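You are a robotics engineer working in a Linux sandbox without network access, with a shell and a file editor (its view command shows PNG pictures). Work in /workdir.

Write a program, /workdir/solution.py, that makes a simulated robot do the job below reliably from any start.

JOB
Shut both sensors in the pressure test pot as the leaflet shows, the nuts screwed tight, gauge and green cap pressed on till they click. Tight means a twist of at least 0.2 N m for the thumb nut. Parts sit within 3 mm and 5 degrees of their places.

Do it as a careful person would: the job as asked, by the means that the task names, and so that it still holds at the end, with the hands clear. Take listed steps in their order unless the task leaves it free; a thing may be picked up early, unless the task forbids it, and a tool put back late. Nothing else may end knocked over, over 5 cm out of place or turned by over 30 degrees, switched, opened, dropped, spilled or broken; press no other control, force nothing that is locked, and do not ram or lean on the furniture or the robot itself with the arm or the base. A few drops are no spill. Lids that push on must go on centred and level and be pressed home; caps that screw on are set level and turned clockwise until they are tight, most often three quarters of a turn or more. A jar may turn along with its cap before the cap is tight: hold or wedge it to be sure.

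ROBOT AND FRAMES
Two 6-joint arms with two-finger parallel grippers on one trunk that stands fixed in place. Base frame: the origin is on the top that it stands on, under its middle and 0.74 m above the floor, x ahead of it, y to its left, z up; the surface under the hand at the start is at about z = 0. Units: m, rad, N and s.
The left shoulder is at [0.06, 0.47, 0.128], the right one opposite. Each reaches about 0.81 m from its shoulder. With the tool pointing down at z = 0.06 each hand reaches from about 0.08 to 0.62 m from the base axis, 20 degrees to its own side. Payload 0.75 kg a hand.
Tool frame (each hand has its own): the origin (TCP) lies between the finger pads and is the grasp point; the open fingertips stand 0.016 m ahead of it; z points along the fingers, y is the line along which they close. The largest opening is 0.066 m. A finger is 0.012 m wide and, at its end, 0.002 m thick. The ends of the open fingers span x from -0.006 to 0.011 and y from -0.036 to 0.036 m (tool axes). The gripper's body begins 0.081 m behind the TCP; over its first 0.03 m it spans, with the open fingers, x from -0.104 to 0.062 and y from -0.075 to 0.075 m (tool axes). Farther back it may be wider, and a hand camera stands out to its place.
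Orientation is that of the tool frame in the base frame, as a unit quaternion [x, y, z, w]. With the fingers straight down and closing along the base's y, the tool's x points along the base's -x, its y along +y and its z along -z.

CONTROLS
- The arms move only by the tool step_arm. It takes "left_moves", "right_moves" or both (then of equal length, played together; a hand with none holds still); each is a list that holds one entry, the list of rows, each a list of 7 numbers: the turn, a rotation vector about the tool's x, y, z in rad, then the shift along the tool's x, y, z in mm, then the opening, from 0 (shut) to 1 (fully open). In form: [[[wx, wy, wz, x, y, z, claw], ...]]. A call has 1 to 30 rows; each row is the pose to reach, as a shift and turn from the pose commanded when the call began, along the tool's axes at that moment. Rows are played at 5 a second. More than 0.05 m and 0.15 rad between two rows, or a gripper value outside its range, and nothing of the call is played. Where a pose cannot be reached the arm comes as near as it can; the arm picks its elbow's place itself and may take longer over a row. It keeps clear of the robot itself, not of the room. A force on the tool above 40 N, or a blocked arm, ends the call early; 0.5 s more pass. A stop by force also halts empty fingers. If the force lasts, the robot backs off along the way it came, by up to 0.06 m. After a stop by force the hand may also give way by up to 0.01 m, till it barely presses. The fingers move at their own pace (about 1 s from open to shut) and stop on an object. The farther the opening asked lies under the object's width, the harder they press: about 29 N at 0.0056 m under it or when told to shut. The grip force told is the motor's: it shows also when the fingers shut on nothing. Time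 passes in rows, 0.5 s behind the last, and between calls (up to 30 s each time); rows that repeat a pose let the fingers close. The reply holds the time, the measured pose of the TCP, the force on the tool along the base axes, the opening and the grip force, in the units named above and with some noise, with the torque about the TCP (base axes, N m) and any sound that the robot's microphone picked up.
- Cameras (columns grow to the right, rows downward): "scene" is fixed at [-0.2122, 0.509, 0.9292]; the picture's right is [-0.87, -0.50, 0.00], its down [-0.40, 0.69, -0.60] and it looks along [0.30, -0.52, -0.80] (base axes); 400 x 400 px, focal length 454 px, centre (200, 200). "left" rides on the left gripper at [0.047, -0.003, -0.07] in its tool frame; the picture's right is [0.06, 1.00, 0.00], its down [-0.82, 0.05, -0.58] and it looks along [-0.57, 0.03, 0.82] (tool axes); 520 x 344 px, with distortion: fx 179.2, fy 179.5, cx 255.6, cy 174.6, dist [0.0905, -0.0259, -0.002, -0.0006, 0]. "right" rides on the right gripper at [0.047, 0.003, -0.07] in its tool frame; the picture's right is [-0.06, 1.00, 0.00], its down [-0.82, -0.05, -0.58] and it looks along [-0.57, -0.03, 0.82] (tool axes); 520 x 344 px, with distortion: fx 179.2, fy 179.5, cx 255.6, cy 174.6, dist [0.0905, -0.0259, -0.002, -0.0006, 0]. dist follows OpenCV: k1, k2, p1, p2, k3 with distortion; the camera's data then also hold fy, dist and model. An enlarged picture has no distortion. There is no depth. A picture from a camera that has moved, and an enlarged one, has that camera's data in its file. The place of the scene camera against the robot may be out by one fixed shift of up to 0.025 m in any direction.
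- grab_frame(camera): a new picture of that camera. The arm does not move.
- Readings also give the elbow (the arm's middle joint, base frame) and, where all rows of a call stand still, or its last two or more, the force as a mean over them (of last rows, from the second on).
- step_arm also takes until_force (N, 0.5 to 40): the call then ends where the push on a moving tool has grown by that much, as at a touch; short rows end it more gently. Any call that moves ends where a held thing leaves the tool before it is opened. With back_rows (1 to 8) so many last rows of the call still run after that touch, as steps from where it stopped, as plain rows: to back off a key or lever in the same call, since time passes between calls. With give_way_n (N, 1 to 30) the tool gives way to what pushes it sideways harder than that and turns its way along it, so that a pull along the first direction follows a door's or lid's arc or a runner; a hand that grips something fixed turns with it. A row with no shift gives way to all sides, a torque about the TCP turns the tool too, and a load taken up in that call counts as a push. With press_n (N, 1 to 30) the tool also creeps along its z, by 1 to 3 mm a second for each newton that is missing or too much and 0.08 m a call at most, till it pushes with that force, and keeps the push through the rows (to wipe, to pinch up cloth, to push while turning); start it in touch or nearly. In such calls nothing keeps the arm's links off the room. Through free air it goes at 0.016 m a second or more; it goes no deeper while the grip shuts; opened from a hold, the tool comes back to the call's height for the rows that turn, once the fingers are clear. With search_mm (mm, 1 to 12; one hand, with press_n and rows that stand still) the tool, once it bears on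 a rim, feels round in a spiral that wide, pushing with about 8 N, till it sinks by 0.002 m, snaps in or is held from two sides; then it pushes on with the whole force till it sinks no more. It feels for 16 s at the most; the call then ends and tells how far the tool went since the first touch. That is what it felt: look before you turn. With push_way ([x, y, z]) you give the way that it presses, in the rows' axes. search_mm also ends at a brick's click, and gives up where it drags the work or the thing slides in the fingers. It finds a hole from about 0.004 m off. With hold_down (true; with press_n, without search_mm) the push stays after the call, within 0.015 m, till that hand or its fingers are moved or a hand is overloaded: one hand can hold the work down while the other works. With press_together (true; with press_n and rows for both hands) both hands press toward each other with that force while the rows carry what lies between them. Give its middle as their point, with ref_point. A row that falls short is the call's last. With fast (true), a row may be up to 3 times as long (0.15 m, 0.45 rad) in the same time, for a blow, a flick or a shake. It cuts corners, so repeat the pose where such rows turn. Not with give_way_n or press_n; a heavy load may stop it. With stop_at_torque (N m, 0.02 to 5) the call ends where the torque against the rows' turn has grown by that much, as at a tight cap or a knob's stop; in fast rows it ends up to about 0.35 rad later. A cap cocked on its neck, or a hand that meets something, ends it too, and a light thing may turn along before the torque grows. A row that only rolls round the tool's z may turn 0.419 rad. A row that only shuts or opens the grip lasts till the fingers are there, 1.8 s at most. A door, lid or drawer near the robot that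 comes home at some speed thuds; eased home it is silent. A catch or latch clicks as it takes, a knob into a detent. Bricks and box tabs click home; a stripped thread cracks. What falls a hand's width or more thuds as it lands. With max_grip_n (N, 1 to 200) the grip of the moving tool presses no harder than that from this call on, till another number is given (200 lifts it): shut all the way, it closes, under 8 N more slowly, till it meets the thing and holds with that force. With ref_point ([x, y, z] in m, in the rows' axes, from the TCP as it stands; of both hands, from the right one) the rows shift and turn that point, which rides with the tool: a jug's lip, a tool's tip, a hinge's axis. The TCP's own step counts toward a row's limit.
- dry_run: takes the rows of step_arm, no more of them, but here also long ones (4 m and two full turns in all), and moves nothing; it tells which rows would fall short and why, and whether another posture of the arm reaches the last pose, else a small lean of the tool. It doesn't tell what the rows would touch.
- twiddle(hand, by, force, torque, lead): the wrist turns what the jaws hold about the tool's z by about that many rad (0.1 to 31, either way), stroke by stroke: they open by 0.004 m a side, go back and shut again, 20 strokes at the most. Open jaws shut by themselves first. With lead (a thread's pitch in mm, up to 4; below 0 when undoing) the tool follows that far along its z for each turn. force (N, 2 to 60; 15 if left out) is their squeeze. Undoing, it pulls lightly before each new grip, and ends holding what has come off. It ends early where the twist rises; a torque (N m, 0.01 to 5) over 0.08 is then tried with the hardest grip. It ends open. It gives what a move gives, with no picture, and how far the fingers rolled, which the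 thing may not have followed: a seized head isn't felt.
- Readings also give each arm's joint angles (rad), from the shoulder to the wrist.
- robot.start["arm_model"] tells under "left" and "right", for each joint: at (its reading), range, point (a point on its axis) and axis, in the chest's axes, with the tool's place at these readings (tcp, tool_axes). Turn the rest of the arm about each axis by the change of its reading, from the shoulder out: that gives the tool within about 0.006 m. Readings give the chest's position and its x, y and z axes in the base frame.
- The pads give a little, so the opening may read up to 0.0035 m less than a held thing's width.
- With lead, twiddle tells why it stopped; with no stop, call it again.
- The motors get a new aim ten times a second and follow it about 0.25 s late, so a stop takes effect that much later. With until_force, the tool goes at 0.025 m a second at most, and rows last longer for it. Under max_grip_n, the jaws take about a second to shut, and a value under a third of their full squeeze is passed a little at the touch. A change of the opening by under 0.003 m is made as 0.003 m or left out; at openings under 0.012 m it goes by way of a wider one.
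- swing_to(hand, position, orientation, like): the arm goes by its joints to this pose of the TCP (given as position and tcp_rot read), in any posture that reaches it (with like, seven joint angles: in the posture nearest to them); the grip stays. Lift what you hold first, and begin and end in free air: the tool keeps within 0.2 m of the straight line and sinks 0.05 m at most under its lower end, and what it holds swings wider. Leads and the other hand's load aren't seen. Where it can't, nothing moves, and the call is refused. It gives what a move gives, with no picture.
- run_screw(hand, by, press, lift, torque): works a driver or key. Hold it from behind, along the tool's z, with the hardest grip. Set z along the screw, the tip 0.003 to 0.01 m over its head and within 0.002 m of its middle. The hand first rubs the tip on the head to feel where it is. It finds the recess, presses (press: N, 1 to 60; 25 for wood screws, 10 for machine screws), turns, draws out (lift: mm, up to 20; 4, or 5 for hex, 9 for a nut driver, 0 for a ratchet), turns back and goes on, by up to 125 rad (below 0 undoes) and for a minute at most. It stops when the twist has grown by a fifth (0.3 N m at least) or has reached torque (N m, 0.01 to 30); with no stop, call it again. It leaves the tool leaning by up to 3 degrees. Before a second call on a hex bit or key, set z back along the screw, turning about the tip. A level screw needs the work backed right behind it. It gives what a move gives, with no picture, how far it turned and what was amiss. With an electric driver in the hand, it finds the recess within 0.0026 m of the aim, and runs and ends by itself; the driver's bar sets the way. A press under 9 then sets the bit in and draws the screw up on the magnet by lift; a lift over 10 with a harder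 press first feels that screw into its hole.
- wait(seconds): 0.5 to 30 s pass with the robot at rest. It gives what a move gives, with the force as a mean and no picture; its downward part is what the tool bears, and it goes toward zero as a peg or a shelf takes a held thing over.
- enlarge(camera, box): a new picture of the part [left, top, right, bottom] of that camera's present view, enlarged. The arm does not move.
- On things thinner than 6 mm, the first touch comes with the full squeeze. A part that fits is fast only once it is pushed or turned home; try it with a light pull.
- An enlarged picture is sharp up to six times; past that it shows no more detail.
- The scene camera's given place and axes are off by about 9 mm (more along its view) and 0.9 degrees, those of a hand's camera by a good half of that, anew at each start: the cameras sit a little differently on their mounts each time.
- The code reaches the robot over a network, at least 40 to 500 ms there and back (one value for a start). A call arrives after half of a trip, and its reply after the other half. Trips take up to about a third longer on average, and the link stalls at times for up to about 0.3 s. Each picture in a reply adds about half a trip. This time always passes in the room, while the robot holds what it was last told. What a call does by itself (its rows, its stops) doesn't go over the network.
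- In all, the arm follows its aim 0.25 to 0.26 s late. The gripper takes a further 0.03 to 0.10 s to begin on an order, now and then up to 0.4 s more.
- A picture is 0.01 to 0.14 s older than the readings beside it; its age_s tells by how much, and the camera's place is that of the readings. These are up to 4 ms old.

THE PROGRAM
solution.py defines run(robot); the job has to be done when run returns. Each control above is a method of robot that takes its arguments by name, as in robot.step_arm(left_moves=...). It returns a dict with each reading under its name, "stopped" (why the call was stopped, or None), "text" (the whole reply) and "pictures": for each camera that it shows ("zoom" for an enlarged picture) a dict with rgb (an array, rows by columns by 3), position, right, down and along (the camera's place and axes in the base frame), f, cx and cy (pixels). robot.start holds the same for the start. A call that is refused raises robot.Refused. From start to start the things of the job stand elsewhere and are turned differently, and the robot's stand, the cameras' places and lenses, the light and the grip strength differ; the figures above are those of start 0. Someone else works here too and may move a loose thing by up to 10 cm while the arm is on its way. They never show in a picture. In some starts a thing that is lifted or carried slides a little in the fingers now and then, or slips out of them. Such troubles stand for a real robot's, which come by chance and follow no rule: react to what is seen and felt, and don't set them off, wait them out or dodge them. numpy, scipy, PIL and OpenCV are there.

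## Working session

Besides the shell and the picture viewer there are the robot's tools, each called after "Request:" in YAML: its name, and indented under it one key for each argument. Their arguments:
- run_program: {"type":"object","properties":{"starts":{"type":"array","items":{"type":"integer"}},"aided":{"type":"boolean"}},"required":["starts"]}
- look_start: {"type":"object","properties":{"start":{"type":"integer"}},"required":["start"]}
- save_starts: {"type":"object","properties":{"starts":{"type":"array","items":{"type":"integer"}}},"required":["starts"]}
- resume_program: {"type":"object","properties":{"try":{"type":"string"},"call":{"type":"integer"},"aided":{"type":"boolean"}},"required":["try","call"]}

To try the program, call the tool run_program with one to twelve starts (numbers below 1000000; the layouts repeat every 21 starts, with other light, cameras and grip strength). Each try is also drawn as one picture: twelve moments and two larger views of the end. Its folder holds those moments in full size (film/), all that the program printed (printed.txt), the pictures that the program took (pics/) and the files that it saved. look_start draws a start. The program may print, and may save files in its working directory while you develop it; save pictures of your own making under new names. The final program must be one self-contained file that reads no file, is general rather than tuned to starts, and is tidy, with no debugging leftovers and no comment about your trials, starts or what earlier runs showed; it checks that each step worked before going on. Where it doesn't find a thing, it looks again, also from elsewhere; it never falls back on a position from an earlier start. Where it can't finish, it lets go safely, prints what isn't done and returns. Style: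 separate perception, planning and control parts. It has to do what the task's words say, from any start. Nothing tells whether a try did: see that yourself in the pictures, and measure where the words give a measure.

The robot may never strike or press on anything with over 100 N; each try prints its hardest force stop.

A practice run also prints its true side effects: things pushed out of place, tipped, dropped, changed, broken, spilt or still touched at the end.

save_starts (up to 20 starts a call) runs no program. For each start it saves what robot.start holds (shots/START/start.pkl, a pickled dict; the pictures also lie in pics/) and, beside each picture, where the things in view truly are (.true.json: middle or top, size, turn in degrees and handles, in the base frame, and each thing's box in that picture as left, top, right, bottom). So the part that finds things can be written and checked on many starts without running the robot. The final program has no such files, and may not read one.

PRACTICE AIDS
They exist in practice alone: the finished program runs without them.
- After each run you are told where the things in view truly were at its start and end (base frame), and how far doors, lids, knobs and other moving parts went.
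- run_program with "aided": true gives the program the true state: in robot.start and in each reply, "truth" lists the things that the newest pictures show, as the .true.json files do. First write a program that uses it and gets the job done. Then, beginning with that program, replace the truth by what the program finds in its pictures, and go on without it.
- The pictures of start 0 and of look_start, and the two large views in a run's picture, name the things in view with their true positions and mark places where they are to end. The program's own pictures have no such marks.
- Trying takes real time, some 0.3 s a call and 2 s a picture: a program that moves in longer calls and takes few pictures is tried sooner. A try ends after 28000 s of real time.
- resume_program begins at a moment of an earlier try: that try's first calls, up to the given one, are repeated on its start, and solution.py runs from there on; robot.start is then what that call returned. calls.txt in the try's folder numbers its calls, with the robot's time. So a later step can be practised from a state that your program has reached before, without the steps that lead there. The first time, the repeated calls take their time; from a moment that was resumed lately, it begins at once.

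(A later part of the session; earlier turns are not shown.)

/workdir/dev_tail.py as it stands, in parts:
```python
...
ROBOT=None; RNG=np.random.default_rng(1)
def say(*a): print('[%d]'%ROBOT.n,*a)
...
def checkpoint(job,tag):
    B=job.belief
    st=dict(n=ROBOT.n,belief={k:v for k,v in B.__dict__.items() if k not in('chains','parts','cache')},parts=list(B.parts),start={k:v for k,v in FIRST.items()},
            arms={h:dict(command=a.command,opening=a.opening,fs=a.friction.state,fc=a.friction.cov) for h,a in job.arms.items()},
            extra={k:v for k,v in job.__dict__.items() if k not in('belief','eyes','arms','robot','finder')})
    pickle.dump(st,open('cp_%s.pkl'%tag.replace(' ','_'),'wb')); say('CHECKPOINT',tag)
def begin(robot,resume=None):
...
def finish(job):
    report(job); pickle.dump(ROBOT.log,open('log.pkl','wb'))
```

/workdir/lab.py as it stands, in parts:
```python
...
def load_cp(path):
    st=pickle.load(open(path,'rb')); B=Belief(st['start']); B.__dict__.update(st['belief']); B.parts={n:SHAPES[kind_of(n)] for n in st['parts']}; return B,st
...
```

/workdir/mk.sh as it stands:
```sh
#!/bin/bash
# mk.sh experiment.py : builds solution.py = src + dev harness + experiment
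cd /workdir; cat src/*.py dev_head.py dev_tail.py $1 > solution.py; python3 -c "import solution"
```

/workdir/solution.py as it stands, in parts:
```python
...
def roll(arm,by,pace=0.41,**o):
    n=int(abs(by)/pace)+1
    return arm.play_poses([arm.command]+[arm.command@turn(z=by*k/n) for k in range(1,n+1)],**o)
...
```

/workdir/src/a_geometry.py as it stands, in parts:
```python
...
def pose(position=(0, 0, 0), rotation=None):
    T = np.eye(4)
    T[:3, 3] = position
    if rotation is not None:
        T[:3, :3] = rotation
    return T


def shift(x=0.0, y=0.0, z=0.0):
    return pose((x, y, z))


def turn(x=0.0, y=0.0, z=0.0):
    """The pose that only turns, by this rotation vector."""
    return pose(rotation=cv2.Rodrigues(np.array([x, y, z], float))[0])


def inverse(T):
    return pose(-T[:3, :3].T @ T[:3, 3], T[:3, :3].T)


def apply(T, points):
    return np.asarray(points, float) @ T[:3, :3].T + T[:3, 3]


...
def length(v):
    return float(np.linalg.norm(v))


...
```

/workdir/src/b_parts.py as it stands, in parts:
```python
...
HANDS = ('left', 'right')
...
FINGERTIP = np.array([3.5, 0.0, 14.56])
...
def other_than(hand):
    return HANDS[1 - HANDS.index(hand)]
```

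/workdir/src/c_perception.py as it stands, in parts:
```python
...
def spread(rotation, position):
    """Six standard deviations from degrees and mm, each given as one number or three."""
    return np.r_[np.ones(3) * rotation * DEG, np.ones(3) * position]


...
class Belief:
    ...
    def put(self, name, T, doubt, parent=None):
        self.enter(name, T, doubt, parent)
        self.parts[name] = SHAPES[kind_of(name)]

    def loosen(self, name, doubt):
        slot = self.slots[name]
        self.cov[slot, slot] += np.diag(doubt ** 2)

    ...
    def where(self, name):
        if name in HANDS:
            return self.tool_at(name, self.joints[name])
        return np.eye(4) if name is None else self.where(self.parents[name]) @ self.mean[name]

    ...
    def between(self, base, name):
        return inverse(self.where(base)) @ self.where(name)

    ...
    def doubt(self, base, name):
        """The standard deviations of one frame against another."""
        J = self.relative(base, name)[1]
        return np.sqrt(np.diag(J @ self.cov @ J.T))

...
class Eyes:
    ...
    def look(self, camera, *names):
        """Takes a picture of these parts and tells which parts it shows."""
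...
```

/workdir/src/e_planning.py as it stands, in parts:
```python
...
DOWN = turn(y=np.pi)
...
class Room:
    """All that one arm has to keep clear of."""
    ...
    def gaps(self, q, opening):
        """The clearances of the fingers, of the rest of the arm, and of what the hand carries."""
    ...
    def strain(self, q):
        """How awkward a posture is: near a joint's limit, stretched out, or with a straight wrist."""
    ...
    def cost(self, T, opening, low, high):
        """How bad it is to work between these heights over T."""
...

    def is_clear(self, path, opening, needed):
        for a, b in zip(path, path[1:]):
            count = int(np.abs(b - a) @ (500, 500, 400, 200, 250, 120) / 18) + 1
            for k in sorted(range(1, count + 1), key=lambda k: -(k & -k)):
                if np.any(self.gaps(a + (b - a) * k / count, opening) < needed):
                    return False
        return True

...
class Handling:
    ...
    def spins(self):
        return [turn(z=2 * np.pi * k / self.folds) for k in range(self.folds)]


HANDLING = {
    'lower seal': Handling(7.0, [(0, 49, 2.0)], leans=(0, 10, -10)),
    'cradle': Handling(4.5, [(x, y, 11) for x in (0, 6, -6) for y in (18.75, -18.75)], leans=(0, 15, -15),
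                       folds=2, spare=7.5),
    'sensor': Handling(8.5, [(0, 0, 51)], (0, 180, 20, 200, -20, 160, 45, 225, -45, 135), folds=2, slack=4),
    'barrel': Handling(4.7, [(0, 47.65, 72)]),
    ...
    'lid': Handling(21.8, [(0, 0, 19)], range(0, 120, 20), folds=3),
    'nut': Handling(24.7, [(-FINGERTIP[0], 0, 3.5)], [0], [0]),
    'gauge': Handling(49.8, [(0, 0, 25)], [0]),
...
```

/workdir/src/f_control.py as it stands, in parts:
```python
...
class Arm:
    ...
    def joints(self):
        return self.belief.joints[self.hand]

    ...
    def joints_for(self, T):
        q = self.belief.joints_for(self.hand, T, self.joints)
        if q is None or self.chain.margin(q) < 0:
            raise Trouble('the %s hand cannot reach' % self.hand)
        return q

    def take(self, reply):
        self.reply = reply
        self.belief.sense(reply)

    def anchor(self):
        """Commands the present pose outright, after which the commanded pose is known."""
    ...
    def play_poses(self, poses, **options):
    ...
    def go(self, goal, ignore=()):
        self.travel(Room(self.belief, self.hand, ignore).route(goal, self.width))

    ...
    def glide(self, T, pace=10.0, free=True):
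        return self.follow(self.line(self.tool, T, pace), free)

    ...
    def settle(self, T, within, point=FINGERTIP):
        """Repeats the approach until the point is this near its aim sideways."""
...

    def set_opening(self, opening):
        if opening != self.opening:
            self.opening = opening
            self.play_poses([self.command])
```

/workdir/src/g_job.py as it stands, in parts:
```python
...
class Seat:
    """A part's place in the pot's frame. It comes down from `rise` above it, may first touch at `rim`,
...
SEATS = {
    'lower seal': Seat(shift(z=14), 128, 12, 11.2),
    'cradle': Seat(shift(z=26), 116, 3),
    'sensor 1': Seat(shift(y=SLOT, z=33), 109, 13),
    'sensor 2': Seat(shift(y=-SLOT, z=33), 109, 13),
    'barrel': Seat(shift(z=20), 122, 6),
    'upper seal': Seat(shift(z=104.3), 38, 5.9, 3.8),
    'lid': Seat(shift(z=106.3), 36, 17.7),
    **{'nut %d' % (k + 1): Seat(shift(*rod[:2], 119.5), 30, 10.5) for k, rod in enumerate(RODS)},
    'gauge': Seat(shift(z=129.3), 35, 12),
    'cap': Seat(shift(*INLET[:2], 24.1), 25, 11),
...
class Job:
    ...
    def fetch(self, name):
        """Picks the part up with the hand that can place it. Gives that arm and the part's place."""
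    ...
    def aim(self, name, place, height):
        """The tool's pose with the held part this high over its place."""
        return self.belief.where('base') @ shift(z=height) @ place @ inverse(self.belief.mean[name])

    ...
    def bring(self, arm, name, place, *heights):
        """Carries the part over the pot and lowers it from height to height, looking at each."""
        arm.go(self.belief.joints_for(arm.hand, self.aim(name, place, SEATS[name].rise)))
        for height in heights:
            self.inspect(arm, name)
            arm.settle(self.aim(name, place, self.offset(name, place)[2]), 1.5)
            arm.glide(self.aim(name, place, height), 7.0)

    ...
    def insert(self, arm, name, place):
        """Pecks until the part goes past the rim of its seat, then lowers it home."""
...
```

Request:
resume_program:
  try: "031_start0"
  call: 139
  aided: true

```text
start 0: the program ran to its end; ended at 430 s after 78 calls; force stops 0; side effects: none; picture: runs/032_start0/film.png
truly, at the start (base frame, m): test pot base middle [0.195, -0.022, 0.065], turned -90.0 degrees; lower seal middle [0.031, 0.144, 0.012], turned -80.0 degrees; sensor cradle middle [-0.01, 0.258, 0.01], turned -88.0 degrees; finished sensor middle [0.041, -0.19, 0.038], turned -68.0 degrees; finished sensor middle [0.072, -0.177, 0.038], turned -68.0 degrees; clear barrel middle [0.189, 0.306, 0.045], turned -89.0 degrees; upper seal middle [0.254, 0.171, 0.004], turned -85.0 degrees; pot lid middle [0.273, -0.213, 0.018], turned -80.0 degrees; thumb nut middle [0.216, -0.366, 0.008], turned -96.0 degrees; thumb nut middle [0.164, -0.373, 0.008], turned -81.0 degrees; thumb nut middle [0.292, -0.349, 0.008], turned -85.0 degrees; pressure gauge middle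 [0.085, -0.254, 0.027], turned -68.0 degrees; safety goggles middle [0.6, 0.54, 0.037], turned -76.0 degrees; sensor holder middle [0.068, -0.212, 0.008], turned -68.0 degrees; leaflet middle [0.499, -0.048, 0.133], turned -98.0 degrees
truly, at the end (base frame, m): test pot base middle [0.199, -0.022, 0.065], turned -90.0 degrees; lower seal middle [0.214, -0.023, 0.017], turned -72.0 degrees; sensor cradle middle [-0.01, 0.258, 0.01], turned -88.0 degrees; finished sensor middle [0.041, -0.19, 0.038], turned -68.0 degrees; finished sensor middle [0.072, -0.177, 0.038], turned -68.0 degrees; clear barrel middle [0.214, -0.023, 0.065], turned -94.0 degrees; upper seal middle [0.214, -0.022, 0.111], turned -124.0 degrees; pot lid middle [0.215, -0.022, 0.128], turned -90.0 degrees; thumb nut middle [0.276, -0.022, 0.128], turned -46.0 degrees; thumb nut middle [0.164, -0.373, 0.008], turned -81.0 degrees; thumb nut middle [0.292, -0.349, 0.008], turned -85.0 degrees; pressure gauge middle [0.085, -0.254, 0.027], turned -68.0 degrees; leaflet middle [0.499, -0.048, 0.133], turned -98.0 degrees; seal rest middle [0.032, 0.144, 0.005], turned -79.0 degrees; sensor holder middle [0.068, -0.212, 0.008], turned -68.0 degrees
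 0)]
[207] back q7 -2.545 w 32.8 F [-1.2, -1.8, -1.5] T [0.1, -0.05, 0.01] g 0.1 tcp [  0.35  64.19 141.68] None []
[209] fwd q7 2.429 w 22.6 F [-0.9, -1.5, 1.1] T [-0.16, 0.06, 0.05] g 11.0 tcp [  0.31  64.41 141.7 ] None []
[210]    truth [('base', [0.199, -0.022, 0.065], -90.0, 0), ('seal', [0.214, -0.022, 0.109], -124.0, 0), (' lid', [0.214, -0.022, 0.126], -90.0, 0), (' nut', [0.276, -0.022, 0.128], 37.0, 0)]
[214] back q7 -2.557 w 32.8 F [-1.3, -3.2, -2.7] T [0.19, -0.09, 0.02] g 0.0 tcp [  0.24  63.77 137.9 ] None []
  [215] STOPPED stopped in row 7 (right hand): the torque grew by the amount asked; the commanded pose is now the measured one
[215] fwd q7 -0.840 w 22.9 F [-1.0, -0.9, 0.6] T [0.11, 0.0, -0.09] g 11.0 tcp [  0.51  64.7  138.52] stopped in row 7 (right hand): the torque grew by the amount asked; the commanded pose is now the measured one []
[216]    truth [('base', [0.199, -0.022, 0.065], -90.0, 0), ('seal', [0.214, -0.022, 0.111], -124.0, 3), (' lid', [0.215, -0.022, 0.128], -90.0, 3), (' nut', [0.276, -0.022, 0.128], -46.0, 0)]
[216] CHECKPOINT snug
Traceback (most recent call last):
  File "solution.py", line 1535, in run
    arm.set_opening(33); arm.go(B.joints_for(arm.hand,shift(z=-total/2/np.pi)@T0)); arm.settle(shift(z=-total/2/np.pi)@T0,1.0)
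                         ~~~~~~^^^^^^^^^^^^^^^^^^^^^^^^^^^^^^^^^^^^^^^^^^^^^^^^^^^
  File "solution.py", line 1175, in go
    self.travel(Room(self.belief, self.hand, ignore).route(goal, self.width))
                ~~~~~~~~~~~~~~~~~~~~~~~~~~~~~~~~~~~~~~~~~~^^^^^^^^^^^^^^^^^^
  File "solution.py", line 958, in route
    raise Trouble('the %s hand has no room where it has to go' % self.hand)
<run_path>.Trouble: the right hand has no room where it has to go
  base [ 0.1  0.2 -0.4]  lower seal [-0.1 -0.4 -1.1]  cradle [-0.7  0.9  0.6]  sensor 1 [-0.7 -1.2  0.2]  sensor 2 [-0.3 -1.8 -0.2]  barrel [ 0.3 -0.2 -0.8]  upper seal [-0.9 -0.8  1.3]  lid [-0.3  0.4 -0.8]  nut 1 [-1.3  3.1 -1.4]  nut 2 [ 0.3 -1.2  0.1]  nut 3 [ 0.  -1.4 -0.3]  gauge [-0.  -1.2  0.1]  holder [-0.6 -0.5  0.2]  leaflet [-2.5  0.1  0. ]
   left [ 0.71  0.9  -0.47 -2.34 -0.23  1.4   0.   -0.05  0.37 -0.   -0.68 -0.  ] cam [ 0.2  -0.04  0.19 -5.99 -1.51  1.58] fr [-0.06  3.39 -0.07 -4.82 -4.    3.52] [1.   1.   1.12 0.75 1.13 0.47]
   right [ 1.02  0.97 -0.24 -2.64 -0.44  0.02 -0.   -0.22  0.11 -0.12 -0.36 -0.  ] cam [ 0.07 -0.01 -0.49  3.71  1.09 -5.17] fr [ 0.64 -1.01 -0.34  0.84  1.4   0.8 ] [1.   1.26 1.17 0.65 1.01 0.99]
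```

```bash
cd /workdir; cut -c1-260 runs/032_start0/printed.txt | grep -v " look " | head -100
```

```text
[140] pick nut 1 right at [ 216.04 -367.09   18.05] lean 0 q [ 0.57 -0.28  2.64  0.04  0.78 -0.62]
[153] held: width 22.1 vs plan [-2.93  3.17 -0.01 -2.25  0.33  0.48] sd [0.67 0.54 4.47 0.25 0.18 0.46]
[153] q7 at place [ 1.1   0.44  1.18  0.08  1.46 -2.54] held [-2.26  0.26 17.58]
[157] inspect nut 1 [  0.31  61.46 148.17] tilt 0.28 change [-0.42 -0.11  0.14  0.57 -0.68  0.15] sd [0.63 0.55 4.48 0.19 0.2  0.21]
[161] inspect nut 1 [ -0.18  63.32 137.22] tilt 0.19 change [ 0.02 -0.3   0.08  0.4  -1.19 -0.05] sd [0.64 0.56 4.49 0.17 0.19 0.18]
[164] peck 0 [0.15 0.13 7.7 ] rim 10.5 F [2.9, 3.3, 2.6]
[166] inspect nut 1 [  0.55  62.64 126.69] tilt 0.06 change [ 0.1   0.08  0.16  0.09 -0.65 -0.5 ] sd [0.65 0.57 4.5  0.17 0.18 0.18]
[166] CHECKPOINT on tip
[166] on tip q7 -2.555 w 22.4 F [2.9, 3.3, 2.6] T [-0.23, -0.03, 0.0] g 29.4 tcp [  0.37  64.41 144.28] None []
[167]    truth [('base', [0.196, -0.022, 0.065], -91.0, 0), ('seal', [0.211, -0.022, 0.109], -125.0, 0), (' lid', [0.211, -0.022, 0.126], -91.0, 0), (' nut', [0.273, -0.022, 0.134], 51.0, 0)]
[169] fwd q7 2.445 w 22.6 F [1.8, 4.7, 0.0] T [-0.2, 0.11, 0.06] g 12.0 tcp [ -0.68  63.1  144.51] None []
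[170]    truth [('base', [0.198, -0.022, 0.065], -90.0, 0), ('seal', [0.213, -0.022, 0.109], -125.0, 0), (' lid', [0.213, -0.022, 0.126], -90.0, 0), (' nut', [0.275, -0.022, 0.134], 126.0, 0)]
[172] back q7 -2.541 w 32.5 F [-0.6, -0.2, -0.8] T [0.01, -0.02, -0.02] g 0.1 tcp [  0.57  63.33 144.89] None []
[174] fwd q7 2.434 w 22.6 F [-0.4, -1.2, 0.0] T [-0.22, 0.0, 0.06] g 11.0 tcp [  0.73  63.5  145.29] None []
[175]    truth [('base', [0.198, -0.022, 0.065], -90.0, 0), ('seal', [0.213, -0.022, 0.109], -125.0, 0), (' lid', [0.213, -0.022, 0.126], -90.0, 0), (' nut', [0.275, -0.022, 0.133], -145.0, 0)]
[178] back q7 -2.555 w 32.8 F [-0.7, -1.3, -0.3] T [-0.05, 0.01, 0.02] g 0.1 tcp [  1.03  64.34 143.71] None []
[180] fwd q7 2.436 w 22.6 F [1.1, 1.5, -0.5] T [-0.21, 0.04, 0.04] g 11.4 tcp [ -0.18  63.91 144.52] None []
[181]    truth [('base', [0.198, -0.022, 0.065], -90.0, 0), ('seal', [0.213, -0.022, 0.109], -124.0, 0), (' lid', [0.213, -0.022, 0.126], -90.0, 0), (' nut', [0.275, -0.022, 0.132], -54.0, 0)]
[183] back q7 -2.543 w 32.8 F [1.6, 3.3, 1.0] T [-0.19, 0.15, 0.02] g 0.1 tcp [ -0.3   63.8  145.01] None []
[185] fwd q7 2.436 w 22.6 F [2.2, 2.1, 1.6] T [-0.08, -0.02, 0.08] g 12.1 tcp [ -0.21  64.1  145.22] None []
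[186]    truth [('base', [0.198, -0.022, 0.065], -90.0, 0), ('seal', [0.213, -0.022, 0.109], -124.0, 0), (' lid', [0.214, -0.022, 0.126], -90.0, 0), (' nut', [0.275, -0.022, 0.131], 36.0, 0)]
[191] back q7 -2.555 w 32.8 F [-0.7, -1.5, -2.3] T [0.1, 0.0, 0.0] g 0.1 tcp [  1.36  64.33 141.01] None []
[193] fwd q7 2.432 w 22.6 F [3.3, 4.8, 1.6] T [-0.11, 0.02, 0.05] g 10.6 tcp [  1.51  64.42 141.64] None []
[194]    truth [('base', [0.198, -0.022, 0.065], -90.0, 0), ('seal', [0.213, -0.022, 0.109], -124.0, 0), (' lid', [0.214, -0.022, 0.126], -90.0, 0), (' nut', [0.275, -0.022, 0.131], 125.0, 0)]
[196] back q7 -2.548 w 32.8 F [-1.8, -1.4, -1.3] T [-0.09, -0.02, -0.03] g 0.0 tcp [  1.21  63.03 142.2 ] None []
[198] fwd q7 2.431 w 22.6 F [-0.6, -2.0, -0.5] T [-0.03, -0.05, 0.06] g 10.1 tcp [  1.93  64.75 142.72] None []
[199]    truth [('base', [0.198, -0.022, 0.065], -90.0, 0), ('seal', [0.213, -0.022, 0.109], -125.0, 0), (' lid', [0.214, -0.023, 0.126], -90.0, 0), (' nut', [0.275, -0.022, 0.13], -144.0, 0)]
[202] back q7 -2.550 w 32.8 F [-2.4, -3.6, -2.9] T [0.08, -0.07, -0.05] g 0.1 tcp [  0.83  63.71 140.12] None []
[204] fwd q7 2.433 w 22.6 F [0.2, 0.2, 1.7] T [-0.15, -0.05, 0.06] g 11.1 tcp [  2.55  65.25 140.44] None []
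[205]    truth [('base', [0.199, -0.022, 0.065], -90.0, 0), ('seal', [0.214, -0.022, 0.109], -124.0, 0), (' lid', [0.214, -0.023, 0.126], -90.0, 0), (' nut', [0.276, -0.022, 0.129], -55.0, 0)]
[207] back q7 -2.545 w 32.8 F [-1.2, -1.8, -1.5] T [0.1, -0.05, 0.01] g 0.1 tcp [  0.35  64.19 141.68] None []
[209] fwd q7 2.429 w 22.6 F [-0.9, -1.5, 1.1] T [-0.16, 0.06, 0.05] g 11.0 tcp [  0.31  64.41 141.7 ] None []
[210]    truth [('base', [0.199, -0.022, 0.065], -90.0, 0), ('seal', [0.214, -0.022, 0.109], -124.0, 0), (' lid', [0.214, -0.022, 0.126], -90.0, 0), (' nut', [0.276, -0.022, 0.128], 37.0, 0)]
[214] back q7 -2.557 w 32.8 F [-1.3, -3.2, -2.7] T [0.19, -0.09, 0.02] g 0.0 tcp [  0.24  63.77 137.9 ] None []
  [215] STOPPED stopped in row 7 (right hand): the torque grew by the amount asked; the commanded pose is now the measured one
[215] fwd q7 -0.840 w 22.9 F [-1.0, -0.9, 0.6] T [0.11, 0.0, -0.09] g 11.0 tcp [  0.51  64.7  138.52] stopped in row 7 (right hand): the torque grew by the amount asked; the commanded pose is now the measured one []
[216]    truth [('base', [0.199, -0.022, 0.065], -90.0, 0), ('seal', [0.214, -0.022, 0.111], -124.0, 3), (' lid', [0.215, -0.022, 0.128], -90.0, 3), (' nut', [0.276, -0.022, 0.128], -46.0, 0)]
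[216] CHECKPOINT snug
Traceback (most recent call last):
  File "solution.py", line 1535, in run
    arm.set_opening(33); arm.go(B.joints_for(arm.hand,shift(z=-total/2/np.pi)@T0)); arm.settle(shift(z=-total/2/np.pi)@T0,1.0)
                         ~~~~~~^^^^^^^^^^^^^^^^^^^^^^^^^^^^^^^^^^^^^^^^^^^^^^^^^^^
  File "solution.py", line 1175, in go
    self.travel(Room(self.belief, self.hand, ignore).route(goal, self.width))
                ~~~~~~~~~~~~~~~~~~~~~~~~~~~~~~~~~~~~~~~~~~^^^^^^^^^^^^^^^^^^
  File "solution.py", line 958, in route
    raise Trouble('the %s hand has no room where it has to go' % self.hand)
<run_path>.Trouble: the right hand has no room where it has to go
  base [ 0.1  0.2 -0.4]  lower seal [-0.1 -0.4 -1.1]  cradle [-0.7  0.9  0.6]  sensor 1 [-0.7 -1.2  0.2]  sensor 2 [-0.3 -1.8 -0.2]  barrel [ 0.3 -0.2 -0.8]  upper seal [-0.9 -0.8  1.3]  lid [-0.3  0.4 -0.8]  nut 1 [-1.3  3.1 -1.4]  nut 2 [ 0.3 -1.2  0.1]  nut
   left [ 0.71  0.9  -0.47 -2.34 -0.23  1.4   0.   -0.05  0.37 -0.   -0.68 -0.  ] cam [ 0.2  -0.04  0.19 -5.99 -1.51  1.58] fr [-0.06  3.39 -0.07 -4.82 -4.    3.52] [1.   1.   1.12 0.75 1.13 0.47]
   right [ 1.02  0.97 -0.24 -2.64 -0.44  0.02 -0.   -0.22  0.11 -0.12 -0.36 -0.  ] cam [ 0.07 -0.01 -0.49  3.71  1.09 -5.17] fr [ 0.64 -1.01 -0.34  0.84  1.4   0.8 ] [1.   1.26 1.17 0.65 1.01 0.99]
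```

```bash
cd /workdir
python3 - <<'E'
p='src/e_planning.py'; s=open(p).read()
s=s.replace("[(-FINGERTIP[0], 0, 3.5)], [0], [0]),","[(-1.0, 0, 3.5)], [0], [0]),")
s=s.replace('''    def is_clear(self, path, opening, needed):''','''    def sweep(self, T, opening):
        """The widest span of the wrist's roll through which the hand is clear at T."""
        q = self.belief.joints_for(self.hand, T)
        if q is None or self.strain(np.r_[q[:5], 0.0]) == np.inf:
            return 0.0, 0.0
        rolls = np.linspace(-2.7, 2.7, 19)
        clear = [np.all(self.gaps(np.r_[q[:5], roll], opening)[:2] > (0.3, 12)) for roll in rolls]
        spans = [[roll for roll, _ in group] for free, group in itertools.groupby(zip(rolls, clear), lambda x: x[1]) if free]
        widest = max(spans, key=len, default=[0.0])
        return widest[0], widest[-1]

    def is_clear(self, path, opening, needed):''')
open(p,'w').write(s)
p='src/f_control.py'; s=open(p).read()
s=s.replace('''    def set_opening(self, opening):''','''    def roll(self, angle, pace=0.41, about=(0, 0, 0), **options):
        """Lets the fingers reach their opening, then turns the tool about its axis or one beside it."""
        count = int(abs(angle) / pace) + 1
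        return self.play_poses([self.command @ pose(about) @ turn(z=angle * k / count) @ inverse(pose(about))
                                for k in range(count + 1)], **options)

    def set_opening(self, opening):''')
open(p,'w').write(s)
p='src/g_job.py'; s=open(p).read()
s=s.replace("'lid': Seat(shift(z=106.3), 36, 17.7)","'lid': Seat(shift(z=107.8), 35, 16.2)")
s=s.replace("Seat(shift(*rod[:2], 119.5), 30, 10.5)","Seat(shift(*rod[:2], 121.0), 28, 9.0, 5.8)")
s=s.replace("'gauge': Seat(shift(z=129.3), 35, 12)","'gauge': Seat(shift(z=130.8), 35, 12)")
open(p,'w').write(s)
E
cat > x.py <<'E'
def tr(job,arm,name):
    B=job.belief; job.eyes.look(other_than(arm.hand),name)
    say('   gap %.2f'%(B.between('lid',name)[2,3]-13.2),'sd %.2f'%B.doubt('lid',name)[5],'z %.2f'%B.between('base',name)[2,3],'lid %.2f'%B.between('base','lid')[2,3],'truth',[(t['name'][-4:],t['centre'],t['yaw'],t['tilt']) for t in ROBOT.last if t['name'] in('thumb nut','test pot base','pot lid') and t['centre'][2]>.05])
def st(job,arm,tag):
    r=arm.reply; h=arm.hand
    say(tag,'q7 %.3f'%arm.joints[5],'w %.1f'%arm.width,'F',r[h+'_contact_force'],'T',r[h+'_ft_torque'],'g',r[h+'_grasp_force'],'tcp',job.belief.between('base',h)[:3,3],r['stopped'],[k for k in r if 'sound' in k])
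def on_nut(job,arm,name,roll):
    B=job.belief; T=pose(B.where(name)[:3,3],B.where('base')[:3,:3])@shift(z=3.5+FINGERTIP[2])@DOWN
    q=B.joints_for(arm.hand,T); return T@turn(z=roll-q[5])
def run(robot):
    job=begin(robot,'/workdir/runs/031_start0/cp_lid.pkl'); B=job.belief; hands={}
    try:
        arm=job.arms['right']; arm.set_opening(0); tip=lambda z: pose(apply(B.where('lid'),(0,0,z))-apply(arm.tool,FINGERTIP))@arm.tool
        T=pose(B.where('lid')[:3,:3]@(7,0,0))@tip(35); arm.settle(shift(z=4)@T,1); arm.glide(shift(z=-8)@T,2,free=False); st(job,arm,'pressed'); job.eyes.look('left','lid','base')
        say(B.between('base','lid')[:3,3],[(t['name'][-4:],t['centre'],t['yaw'],t['tilt']) for t in ROBOT.last if t['name'] in('upper seal','test pot base','pot lid')])
        arm.glide(shift(z=30)@T,free=False)
        for name in ('nut 1','nut 2','nut 3'):
            arm,place=job.fetch(name); seat=SEATS[name]; hands[name]=arm
            T=job.aim(name,place,0); low,high=Room(B,arm.hand,ignore=(name,)).sweep(T,33); say('sweep',low,high)
            q=B.joints_for(arm.hand,T); place=place@turn(z=q[5]-low)
            job.bring(arm,name,place,seat.rim+7); job.insert(arm,name,place); st(job,arm,'on tip')
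            arm.roll(high-low,0.14,B.mean[name][:3,3]*(1,1,0),max_grip_n=12); st(job,arm,'first'); total=high-low
            arm.set_opening(33); B.put(name,shift(z=5.8-total/2/np.pi)@seat.place,spread(.3,(.1,.1,.6)),'base'); tr(job,arm,name)
            for k in range(12):
                gap=B.between('lid',name)[2,3]-13.2
                by=min(high-low,(gap-0.3)*2*np.pi)
                if by<0.6: break
                arm.roll(low-arm.joints[5]); arm.settle(on_nut(job,arm,name,low),1.2)
                arm.opening=0; q0=arm.joints[5]
                ok=arm.roll(by,stop_at_torque=0.12); st(job,arm,'fwd'); d=arm.joints[5]-q0; total+=d
                arm.set_opening(33); B.mean[name]=shift(z=-d/2/np.pi)@B.mean[name]; B.loosen(name,spread(0,(0,0,.15))); B.loosen('base',spread((0,0,.5),(.7,.7,0))); say('total %.2f mm'%(total/2/np.pi)); tr(job,arm,name)
                if not ok: break
            arm.glide(shift(z=25)@arm.tool); arm.play_poses([arm.command],max_grip_n=200); checkpoint(job,name)
        for name in ('nut 1','nut 2','nut 3'):
            arm=hands[name]; T=on_nut(job,arm,name,-1.5); arm.go(B.joints_for(arm.hand,shift(z=25)@T)); job.eyes.look(other_than(arm.hand),'base'); job.eyes.look(arm.hand,name,'lid')
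            T=on_nut(job,arm,name,-1.5); arm.glide(shift(z=5)@T); arm.settle(T,1.0)
            arm.opening=0; arm.roll(3.0,0.1,stop_at_torque=0.1,max_grip_n=200); st(job,arm,'hard'); tr(job,arm,name)
            for k in range(10):
                arm.roll(0.08); arm.play_poses([arm.command]*3); st(job,arm,'step %d'%k); tr(job,arm,name)
                if abs(arm.reply[arm.hand+'_ft_torque'][2])>0.45: break
            arm.set_opening(33); st(job,arm,'open'); tr(job,arm,name)
            r=ROBOT.twiddle(hand=arm.hand,by=2,force=15,torque=0.3,lead=1.0); arm.take(r); say({a:b for a,b in r.items() if a not in('text','truth','pictures') and not a.startswith(('left','chest','right'))}); tr(job,arm,name)
            arm.anchor(); arm.opening=66; arm.glide(shift(z=25)@arm.tool)
    except Exception: traceback.print_exc(file=__import__('sys').stdout)
    finish(job)
E
./mk.sh x.py
```

```text
(no output)
```

Request:
resume_program:
  try: "031_start0"
  call: 139
  aided: true

```text
start 0: the program ran to its end; ended at 457 s after 89 calls; force stops 0; side effects: none; picture: runs/033_start0/film.png
truly, at the start (base frame, m): test pot base middle [0.195, -0.022, 0.065], turned -90.0 degrees; lower seal middle [0.031, 0.144, 0.012], turned -80.0 degrees; sensor cradle middle [-0.01, 0.258, 0.01], turned -88.0 degrees; finished sensor middle [0.041, -0.19, 0.038], turned -68.0 degrees; finished sensor middle [0.072, -0.177, 0.038], turned -68.0 degrees; clear barrel middle [0.189, 0.306, 0.045], turned -89.0 degrees; upper seal middle [0.254, 0.171, 0.004], turned -85.0 degrees; pot lid middle [0.273, -0.213, 0.018], turned -80.0 degrees; thumb nut middle [0.216, -0.366, 0.008], turned -96.0 degrees; thumb nut middle [0.164, -0.373, 0.008], turned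 -81.0 degrees; thumb nut middle [0.292, -0.349, 0.008], turned -85.0 degrees; pressure gauge middle [0.085, -0.254, 0.027], turned -68.0 degrees; safety goggles middle [0.6, 0.54, 0.037], turned -76.0 degrees; sensor holder middle [0.068, -0.212, 0.008], turned -68.0 degrees; leaflet middle [0.499, -0.048, 0.133], turned -98.0 degrees
truly, at the end (base frame, m): test pot base middle [0.198, -0.023, 0.065], turned -90.0 degrees; lower seal middle [0.213, -0.023, 0.017], turned -71.0 degrees; sensor cradle middle [-0.01, 0.258, 0.01], turned -88.0 degrees; finished sensor middle [0.041, -0.19, 0.038], turned -68.0 degrees; finished sensor middle [0.072, -0.177, 0.038], turned -68.0 degrees; clear barrel middle [0.213, -0.023, 0.065], turned -94.0 degrees; pot lid middle [0.213, -0.022, 0.126], turned -90.0 degrees; thumb nut middle [0.275, -0.023, 0.129], turned -114.0 degrees; thumb nut middle [0.164, -0.373, 0.008], turned -81.0 degrees; thumb nut middle [0.292, -0.349, 0.008], turned -85.0 degrees; pressure gauge middle [0.085, -0.254, 0.027], turned -68.0 degrees; leaflet middle [0.499, -0.048, 0.133], turned -98.0 degrees; seal rest middle [0.032, 0.144, 0.005], turned -79.0 degrees; sensor holder middle [0.068, -0.212, 0.008], turned -68.0 degrees
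0.273, -0.023, 0.132], -20.0, 0)]
[203] fwd q7 2.685 w 22.9 F [-0.4, -2.9, -0.9] T [-0.18, 0.1, 0.06] g 10.3 tcp [  0.36  61.39 141.96] None []
[204] total 4.29 mm
[205] look left nut 1:46/0.85/0
[205]    gap 2.73 sd 0.12 z 123.36 lid 107.59 truth [('base', [0.196, -0.023, 0.065], -91.0, 0), (' lid', [0.212, -0.023, 0.126], -91.0, 0), (' nut', [0.273, -0.024, 0.131], 27.0, 0)]
[210] fwd q7 2.686 w 23.4 F [4.0, 9.7, 5.7] T [-0.18, 0.24, 0.04] g 10.1 tcp [ -1.38  62.14 142.36] None []
[211] total 5.15 mm
[212] look left nut 1:45/0.87/1
[212]    gap 1.84 sd 0.13 z 122.47 lid 107.58 truth [('base', [0.197, -0.023, 0.065], -90.0, 0), (' lid', [0.212, -0.022, 0.126], -91.0, 0), (' nut', [0.274, -0.023, 0.13], 76.0, 0)]
[217] fwd q7 2.691 w 23.4 F [2.2, 3.8, -0.1] T [-0.19, 0.11, 0.06] g 11.2 tcp [ -1.59  62.16 139.34] None []
[218] total 6.00 mm
[219] look left nut 1:47/0.89/2
[219]    gap 0.95 sd 0.12 z 121.57 lid 107.57 truth [('base', [0.198, -0.023, 0.065], -90.0, 0), (' lid', [0.213, -0.022, 0.126], -90.0, 0), (' nut', [0.275, -0.022, 0.129], 121.0, 0)]
[224] fwd q7 1.395 w 24.2 F [-1.1, -0.5, 0.4] T [-0.06, 0.07, 0.06] g 10.7 tcp [  0.2   61.29 138.33] None []
[225] total 6.66 mm
[226] look left nut 1:35/0.91/0
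[226]    gap 0.31 sd 0.13 z 120.92 lid 107.56 truth [('base', [0.198, -0.023, 0.065], -90.0, 0), (' lid', [0.213, -0.022, 0.126], -90.0, 0), (' nut', [0.275, -0.023, 0.129], -114.0, 0)]
[228] CHECKPOINT nut 1
Traceback (most recent call last):
  File "solution.py", line 1544, in run
    arm,place=job.fetch(name); seat=SEATS[name]; hands[name]=arm
              ~~~~~~~~~^^^^^^
  File "solution.py", line 1304, in fetch
    raise Trouble('no hand can bring the %s to its place' % name)
<run_path>.Trouble: no hand can bring the nut 2 to its place
  base [-0.4  0.  -0.5]  lower seal [ 0.4 -0.5 -1.2]  cradle [-0.7  0.9  0.6]  sensor 1 [-0.5 -1.1  0.2]  sensor 2 [-0.2 -1.4 -0.1]  barrel [-0.2 -0.5 -0.8]  lid [ 0.2 -0.4 -0.9]  nut 1 [ 0.1 -0.5 -0.8]  nut 2 [ 0.4 -1.1  0.1]  nut 3 [ 0.1 -1.2 -0.4]  gauge [ 0.1 -1.1  0.1]  holder [-0.5 -0.3  0.2]  leaflet [-2.5  0.1  0. ]
   left [ 0.7   0.89 -0.48 -2.35 -0.23  1.4  -0.   -0.04  0.39 -0.01 -0.71  0.  ] cam [ 0.2  -0.04  0.19 -5.99 -1.5   1.57] fr [-0.51  1.25  1.99 -1.28 -4.    2.11] [1.   0.97 1.12 0.77 1.13 0.52]
   right [ 1.    1.03 -0.28 -2.64 -0.46 -0.    0.   -0.25  0.15 -0.09 -0.43  0.  ] cam [ 0.07  0.   -0.48  3.68  1.12 -5.25] fr [-0.55  0.41 -4.29  1.37  2.18 -1.2 ] [1.   1.27 1.21 0.93 1.01 1.06]
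```

```bash
cd /workdir; cut -c1-250 runs/033_start0/printed.txt | grep -v " look " | grep -v " fwd " | sed 's/truth.*(. nut/(nut/' | head -150
```

```text
[145] pressed q7 2.418 w 0.0 F [-1.6, -3.5, 4.0] T [0.1, -0.08, -0.01] g 21.9 tcp [  9.52   0.56 157.96] None []
[146] [ -0.32   0.14 107.7 ] [('base', [0.195, -0.022, 0.065], -90.0, 0), (' lid', [0.21, -0.021, 0.125], -90.0, 0)]
[148] pick nut 1 right at [ 218.55 -367.36   18.05] lean 0 q [ 0.56 -0.28  2.64  0.05  0.78  0.68]
[159] held: width 23.9 vs plan [ 0.49 -5.03 -0.04  0.62  0.05 -0.35] sd [0.54 0.33 4.47 0.11 0.25 0.46]
[159] sweep -2.7 2.7
[163] inspect nut 1 [ -0.53  62.07 147.81] tilt 0.14 change [-0.07 -0.05  0.07 -0.52 -1.13  0.37] sd [0.55 0.4  4.48 0.2  0.18 0.22]
[167] inspect nut 1 [  0.77  63.07 136.87] tilt 0.06 change [ 0.07 -0.07 -0.06 -1.02 -0.62 -0.02] sd [0.56 0.45 4.49 0.18 0.17 0.2 ]
[170] peck 0 [-0.6  -0.94  6.46] rim 9.0 F [0.8, -0.6, 0.7]
[172] inspect nut 1 [  0.62  62.24 127.82] tilt 1.16 change [-0.36 -0.99  0.07 -1.68 -0.17  0.36] sd [1.87 4.12 6.72 3.5  0.56 1.35]
[172] on tip q7 -2.645 w 23.9 F [0.8, -0.6, 0.7] T [-0.06, 0.07, 0.05] g 28.4 tcp [  0.84  59.48 145.16] None []
[174] first q7 2.747 w 24.2 F [1.5, 1.0, 2.0] T [0.05, 0.04, 0.03] g 12.8 tcp [  1.79  60.69 146.11] None []
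[176]    gap 5.95 sd 0.14 z 126.62 lid 107.64 (nut', [0.272, -0.022, 0.134], 179.0, 0)]
[182] total 1.72 mm
[183]    gap 5.27 sd 0.13 z 125.93 lid 107.63 (nut', [0.273, -0.022, 0.134], -124.0, 0)]
[189] total 2.57 mm
[190]    gap 4.48 sd 0.12 z 125.13 lid 107.61 (nut', [0.273, -0.023, 0.133], -68.0, 0)]
[197] total 3.43 mm
[198]    gap 3.62 sd 0.12 z 124.26 lid 107.60 (nut', [0.273, -0.023, 0.132], -20.0, 0)]
[204] total 4.29 mm
[205]    gap 2.73 sd 0.12 z 123.36 lid 107.59 (nut', [0.273, -0.024, 0.131], 27.0, 0)]
[211] total 5.15 mm
[212]    gap 1.84 sd 0.13 z 122.47 lid 107.58 (nut', [0.274, -0.023, 0.13], 76.0, 0)]
[218] total 6.00 mm
[219]    gap 0.95 sd 0.12 z 121.57 lid 107.57 (nut', [0.275, -0.022, 0.129], 121.0, 0)]
[225] total 6.66 mm
[226]    gap 0.31 sd 0.13 z 120.92 lid 107.56 (nut', [0.275, -0.023, 0.129], -114.0, 0)]
[228] CHECKPOINT nut 1
Traceback (most recent call last):
  File "solution.py", line 1544, in run
    arm,place=job.fetch(name); seat=SEATS[name]; hands[name]=arm
              ~~~~~~~~~^^^^^^
  File "solution.py", line 1304, in fetch
    raise Trouble('no hand can bring the %s to its place' % name)
<run_path>.Trouble: no hand can bring the nut 2 to its place
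  base [-0.4  0.  -0.5]  lower seal [ 0.4 -0.5 -1.2]  cradle [-0.7  0.9  0.6]  sensor 1 [-0.5 -1.1  0.2]  sensor 2 [-0.2 -1.4 -0.1]  barrel [-0.2 -0.5 -0.8]  lid [ 0.2 -0.4 -0.9]  nut 1 [ 0.1 -0.5 -0.8]  nut 2 [ 0.4 -1.1  0.1]  nut 3 [ 0.1 -1.2 -0.4]
   left [ 0.7   0.89 -0.48 -2.35 -0.23  1.4  -0.   -0.04  0.39 -0.01 -0.71  0.  ] cam [ 0.2  -0.04  0.19 -5.99 -1.5   1.57] fr [-0.51  1.25  1.99 -1.28 -4.    2.11] [1.   0.97 1.12 0.77 1.13 0.52]
   right [ 1.    1.03 -0.28 -2.64 -0.46 -0.    0.   -0.25  0.15 -0.09 -0.43  0.  ] cam [ 0.07  0.   -0.48  3.68  1.12 -5.25] fr [-0.55  0.41 -4.29  1.37  2.18 -1.2 ] [1.   1.27 1.21 0.93 1.01 1.06]
```

```bash
cd /workdir && cat > t18.py <<'E'
from lab import *
B,st=load_cp('runs/033_start0/cp_nut_1.pkl')
exec(open('src/g_job.py').read())
for name in ('nut 2','nut 3'):
  h=HANDLING['nut']; style=h.styles[0][1]
  for hand in HANDS:
    room=Room(B,hand,ignore=(name,other_than(hand))); place=B.where('base')@SEATS[name].place
    print(name,hand,B.where(name)[:3,3],place[:3,3])
    print(' take',np.array([room.cost(B.where(name)@s@style,h.opening,0,30) for s in h.spins()[::2]]))
    print(' put',np.array([room.cost(place@s@style,h.loose,5.8,28) for s in h.spins()[::2]]))
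    if hand=='right':
      for s in h.spins()[::4]:
        q=B.joints_for(hand,B.where(name)@s@style); print('   ',q,room.gaps(q,h.opening),room.strain(q))
E
python3 t18.py
```

```text
nut 2 left [ 164.41 -374.07    0.12] [181.65  30.56 120.58]
 take [inf inf inf inf inf inf inf inf inf inf inf inf]
 put [0.   0.   0.   0.   0.   0.   1.48 1.8  0.   0.   0.   0.  ]
nut 2 right [ 164.41 -374.07    0.12] [181.65  30.56 120.58]
 take [inf inf inf inf inf inf inf inf inf inf inf inf]
 put [2.75 1.05 1.11 1.19 1.25 1.29 1.29 1.25 1.19 1.12 1.05 2.58]
    [ 0.71 -0.47  2.78  0.05  0.82  2.13] [-24.55 -27.18  40.  ] 0.7640218583750408
    [ 0.71 -0.46  2.78  0.05  0.82  1.09] [-22.5 -27.3  40. ] 0.7199412541187761
    [ 0.72 -0.45  2.77  0.05  0.82  0.05] [ 3.21  2.1  40.  ] 0.6960905848506974
    [ 0.74 -0.46  2.78  0.04  0.82 -0.98] [-19.23 -26.21  40.  ] 0.7159180005844065
    [ 0.74 -0.47  2.78  0.04  0.82 -2.02] [-26.2  -27.33  40.  ] 0.7599514519810863
    [ 0.73 -0.48  2.79  0.05  0.82 -3.09] [  0.89 -32.72  40.  ] inf
nut 3 left [ 292.13 -350.21   -0.36] [182.36 -76.83 120.64]
 take [inf inf inf inf inf inf inf inf inf inf inf inf]
 put [inf inf inf inf inf inf inf inf inf inf inf inf]
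nut 3 right [ 292.13 -350.21   -0.36] [182.36 -76.83 120.64]
 take [0.26 0.26 0.26 0.26 0.26 0.26 0.26 0.26 0.26 1.06  inf 0.26]
 put [1.34 0.   0.   0.   0.   0.   0.   0.   0.   0.   0.   1.94]
    [ 0.45 -0.05  2.4   0.05  0.79  1.96] [ 2.74 40.   40.  ] 0.0
    [ 0.45 -0.04  2.39  0.05  0.79  0.91] [ 2.74 40.   40.  ] 0.0
    [ 0.46 -0.04  2.39  0.05  0.79 -0.12] [ 2.74 40.   40.  ] 0.0
    [ 0.47 -0.05  2.39  0.05  0.79 -1.16] [ 2.74 40.   40.  ] 0.0
    [ 0.47 -0.05  2.4   0.05  0.79 -2.21] [ 2.74 40.   40.  ] 0.0
    [ 0.46 -0.06  2.4   0.05  0.79  3.02] [ 2.74 37.89 40.  ] inf
```

```bash
cd /workdir && python3 - <<'E'
p='src/e_planning.py'; s=open(p).read()
s=s.replace("[(-1.0, 0, 3.5)], [0], [0]),","[(0, 0, 5)], [0]),")
open(p,'w').write(s)
s=open('x.py').read()
a=s.index("def run(robot):"); b=s.index("        for name in ('nut 1','nut 2','nut 3'):\n            arm=hands[name]")
s=s[:a]+'''def run(robot):
    job=begin(robot,'/workdir/runs/031_start0/cp_lid.pkl'); B=job.belief; hands={}
    try:
        for name in ('nut 1','nut 2','nut 3'):
            arm,place=job.fetch(name); seat=SEATS[name]; hands[name]=arm
            job.bring(arm,name,place,seat.rim+7); job.insert(arm,name,place); st(job,arm,'on tip')
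            arm.set_opening(33); B.put(name,shift(z=5.8)@seat.place,spread(2,(.5,.5,.6)),'base'); tr(job,arm,name)
            arm.glide(shift(z=20)@arm.tool); tr(job,arm,name)
            low,high=Room(B,arm.hand,ignore=(name,)).sweep(on_nut(job,arm,name,0),33); say('sweep',low,high); total=0
            T=on_nut(job,arm,name,low); arm.go(B.joints_for(arm.hand,shift(z=20)@T)); job.eyes.look(arm.hand,name,'lid'); arm.glide(shift(z=5)@on_nut(job,arm,name,low))
            for k in range(12):
                gap=B.between('lid',name)[2,3]-13.2
                by=min(high-low,(gap-0.3)*2*np.pi)
                if by<0.6: break
                arm.roll(low-arm.joints[5]); arm.settle(on_nut(job,arm,name,low),1.2)
                arm.opening=0; q0=arm.joints[5]
                ok=arm.roll(by,stop_at_torque=0.12,max_grip_n=12); st(job,arm,'fwd'); d=arm.joints[5]-q0; total+=d
                arm.set_opening(33); B.mean[name]=shift(z=-d/2/np.pi)@B.mean[name]; B.loosen(name,spread(0,(0,0,.25))); B.loosen('base',spread((0,0,.5),(.7,.7,0))); say('total %.2f mm'%(total/2/np.pi)); tr(job,arm,name)
                if not ok: break
            arm.glide(shift(z=25)@arm.tool); arm.play_poses([arm.command],max_grip_n=200); checkpoint(job,name)
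'''+s[b:]
s=s.replace("for t in ROBOT.last if t['name'] in('thumb nut','test pot base','pot lid') and t['centre'][2]>.05]","for t in ROBOT.last if t['name'] in('thumb nut','test pot base','pot lid') and t['centre'][2]>.05 and (t['name']!='thumb nut' or length(np.array(t['centre'])*1000-B.where(name)[:3,3])<30)]")
open('x.py','w').write(s)
E
./mk.sh x.py; python3 t18.py | head -3
```

```text
nut 2 left [ 164.41 -374.07    0.12] [181.65  30.56 120.58]
 take [inf inf inf inf inf inf inf inf inf inf inf inf]
 put [0.   0.   0.   0.   0.   0.   1.48 1.8  0.   0.   0.   0.  ]
```

Request:
resume_program:
  try: "031_start0"
  call: 139
  aided: true

```text
start 0: the program ran to its end; ended at 1025 s after 368 calls; force stops 0; side effects: tp nut1 is still touched; picture: runs/034_start0/film.png
truly, at the start (base frame, m): test pot base middle [0.195, -0.022, 0.065], turned -90.0 degrees; lower seal middle [0.031, 0.144, 0.012], turned -80.0 degrees; sensor cradle middle [-0.01, 0.258, 0.01], turned -88.0 degrees; finished sensor middle [0.041, -0.19, 0.038], turned -68.0 degrees; finished sensor middle [0.072, -0.177, 0.038], turned -68.0 degrees; clear barrel middle [0.189, 0.306, 0.045], turned -89.0 degrees; upper seal middle [0.254, 0.171, 0.004], turned -85.0 degrees; pot lid middle [0.273, -0.213, 0.018], turned -80.0 degrees; thumb nut middle [0.216, -0.366, 0.008], turned -96.0 degrees; thumb nut middle [0.164, -0.373, 0.008], turned -81.0 degrees; thumb nut middle [0.292, -0.349, 0.008], turned -85.0 degrees; pressure gauge middle [0.085, -0.254, 0.027], turned -68.0 degrees; safety goggles middle [0.6, 0.54, 0.037], turned -76.0 degrees; sensor holder middle [0.068, -0.212, 0.008], turned -68.0 degrees; leaflet middle [0.499, -0.048, 0.133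], turned -98.0 degrees
truly, at the end (base frame, m): test pot base middle [0.198, -0.022, 0.065], turned -98.0 degrees; lower seal middle [0.213, -0.025, 0.017], turned -80.0 degrees; sensor cradle middle [-0.01, 0.258, 0.01], turned -88.0 degrees; finished sensor middle [0.041, -0.19, 0.038], turned -68.0 degrees; finished sensor middle [0.072, -0.177, 0.038], turned -68.0 degrees; clear barrel middle [0.213, -0.025, 0.065], turned -102.0 degrees; pot lid middle [0.213, -0.024, 0.126], turned -98.0 degrees; thumb nut middle [0.274, -0.033, 0.128], turned 180.0 degrees; thumb nut middle [0.19, 0.033, 0.129], turned -54.0 degrees; thumb nut middle [0.175, -0.073, 0.129], turned 21.0 degrees; pressure gauge middle [0.085, -0.254, 0.027], turned -68.0 degrees; inlet cap middle [0.099, -0.336, 0.007], turned -66.0 degrees; seal rest middle [0.032, 0.144, 0.005], turned -79.0 degrees; sensor holder middle [0.068, -0.212, 0.008], turned -68.0 degrees; leaflet middle [0.499, -0.048, 0.133], turned -98.0 degrees
.07] g 28.7 tcp [-54.35 -33.33 140.9 ] None []
[502] look left nut 2:51/0.63/0 !barrel:38/0.42/0 !nut 1:53/0.08/1
[502]    gap 1.04 sd 0.26 z 122.03 lid 107.87 truth [('base', [0.198, -0.023, 0.065], -98.0, 0), (' lid', [0.213, -0.024, 0.126], -98.0, 0), (' nut', [0.19, 0.033, 0.129], -35.0, 0)]
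[503] open q7 2.297 w 33.3 F [0.5, 0.9, -1.0] T [0.2, -0.04, 0.01] g 0.0 tcp [-53.55 -31.69 140.9 ] None []
[504] look left nut 2:73/0.93/0 !barrel:38/0.37/0 !nut 1:40/0.10/0
[504]    gap 0.96 sd 0.25 z 121.95 lid 107.87 truth [('base', [0.198, -0.023, 0.065], -98.0, 0), (' lid', [0.213, -0.024, 0.126], -98.0, 0), (' nut', [0.19, 0.033, 0.129], -35.0, 0)]
  [505] STOPPED the arm has no room for the strokes
[505] {'stopped': 'the arm has no room for the strokes', 't': 1022.8, 'fingers rolled': 0.384, 'strokes': 4}
[506] look left nut 2:50/0.78/0 !barrel:37/0.35/0 !nut 1:53/0.09/1
[506]    gap 0.97 sd 0.24 z 121.97 lid 107.87 truth [('base', [0.198, -0.022, 0.065], -98.0, 0), (' lid', [0.213, -0.024, 0.126], -98.0, 0), (' nut', [0.19, 0.033, 0.129], -54.0, 0)]
Traceback (most recent call last):
  File "solution.py", line 1565, in run
    arm.anchor(); arm.opening=66; arm.glide(shift(z=25)@arm.tool)
                                  ~~~~~~~~~^^^^^^^^^^^^^^^^^^^^^^
  File "solution.py", line 1195, in glide
    return self.follow(self.line(self.tool, T, pace), free)
                       ~~~~~~~~~^^^^^^^^^^^^^^^^^^^^
  File "solution.py", line 1192, in line
    return [self.joints_for(start @ step_pose(step * k / count)) for k in range(1, count + 1)]
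            ~~~~~~~~~~~~~~~^^^^^^^^^^^^^^^^^^^^^^^^^^^^^^^^^^^^^
  File "solution.py", line 1119, in joints_for
    raise Trouble('the %s hand cannot reach' % self.hand)
<run_path>.Trouble: the right hand cannot reach
  base [ 0.6  0.  -0.6]  lower seal [ 0.2 -0.6 -1.1]  cradle [-0.4  0.4  0.7]  sensor 1 [-0.4 -1.7  0.2]  sensor 2 [-0.1 -2.  -0.1]  barrel [-0.4  0.4 -0.9]  lid [ 0.2  0.2 -0.7]  nut 1 [ 6.2 -1.1  0.5]  nut 2 [0.2 0.7 0.5]  nut 3 [ 0.8 -0.2 -0. ]  gauge [ 0.3 -1.6  0. ]  holder [-0.2 -0.9  0.2]  leaflet [-2.5  0.1  0. ]
   left [ 0.71  1.15 -0.8  -2.35 -0.2   1.37 -0.   -0.16  0.61 -0.05 -1.09  0.  ] cam [ 0.18 -0.04  0.19 -6.01 -1.52  1.56] fr [ 0.82  2.51 -1.94 -5.24 -2.5   4.69] [1.01 0.93 1.06 0.76 1.18 0.52]
   right [ 0.93  1.02 -0.16 -2.66 -0.39 -0.01 -0.   -0.26  0.02 -0.05 -0.47  0.  ] cam [ 0.07  0.07 -0.47  3.5   1.18 -5.33] fr [-0.02 -5.64  5.14  0.32 -2.93  0.86] [0.93 1.14 1.04 0.79 0.89 0.88]
```

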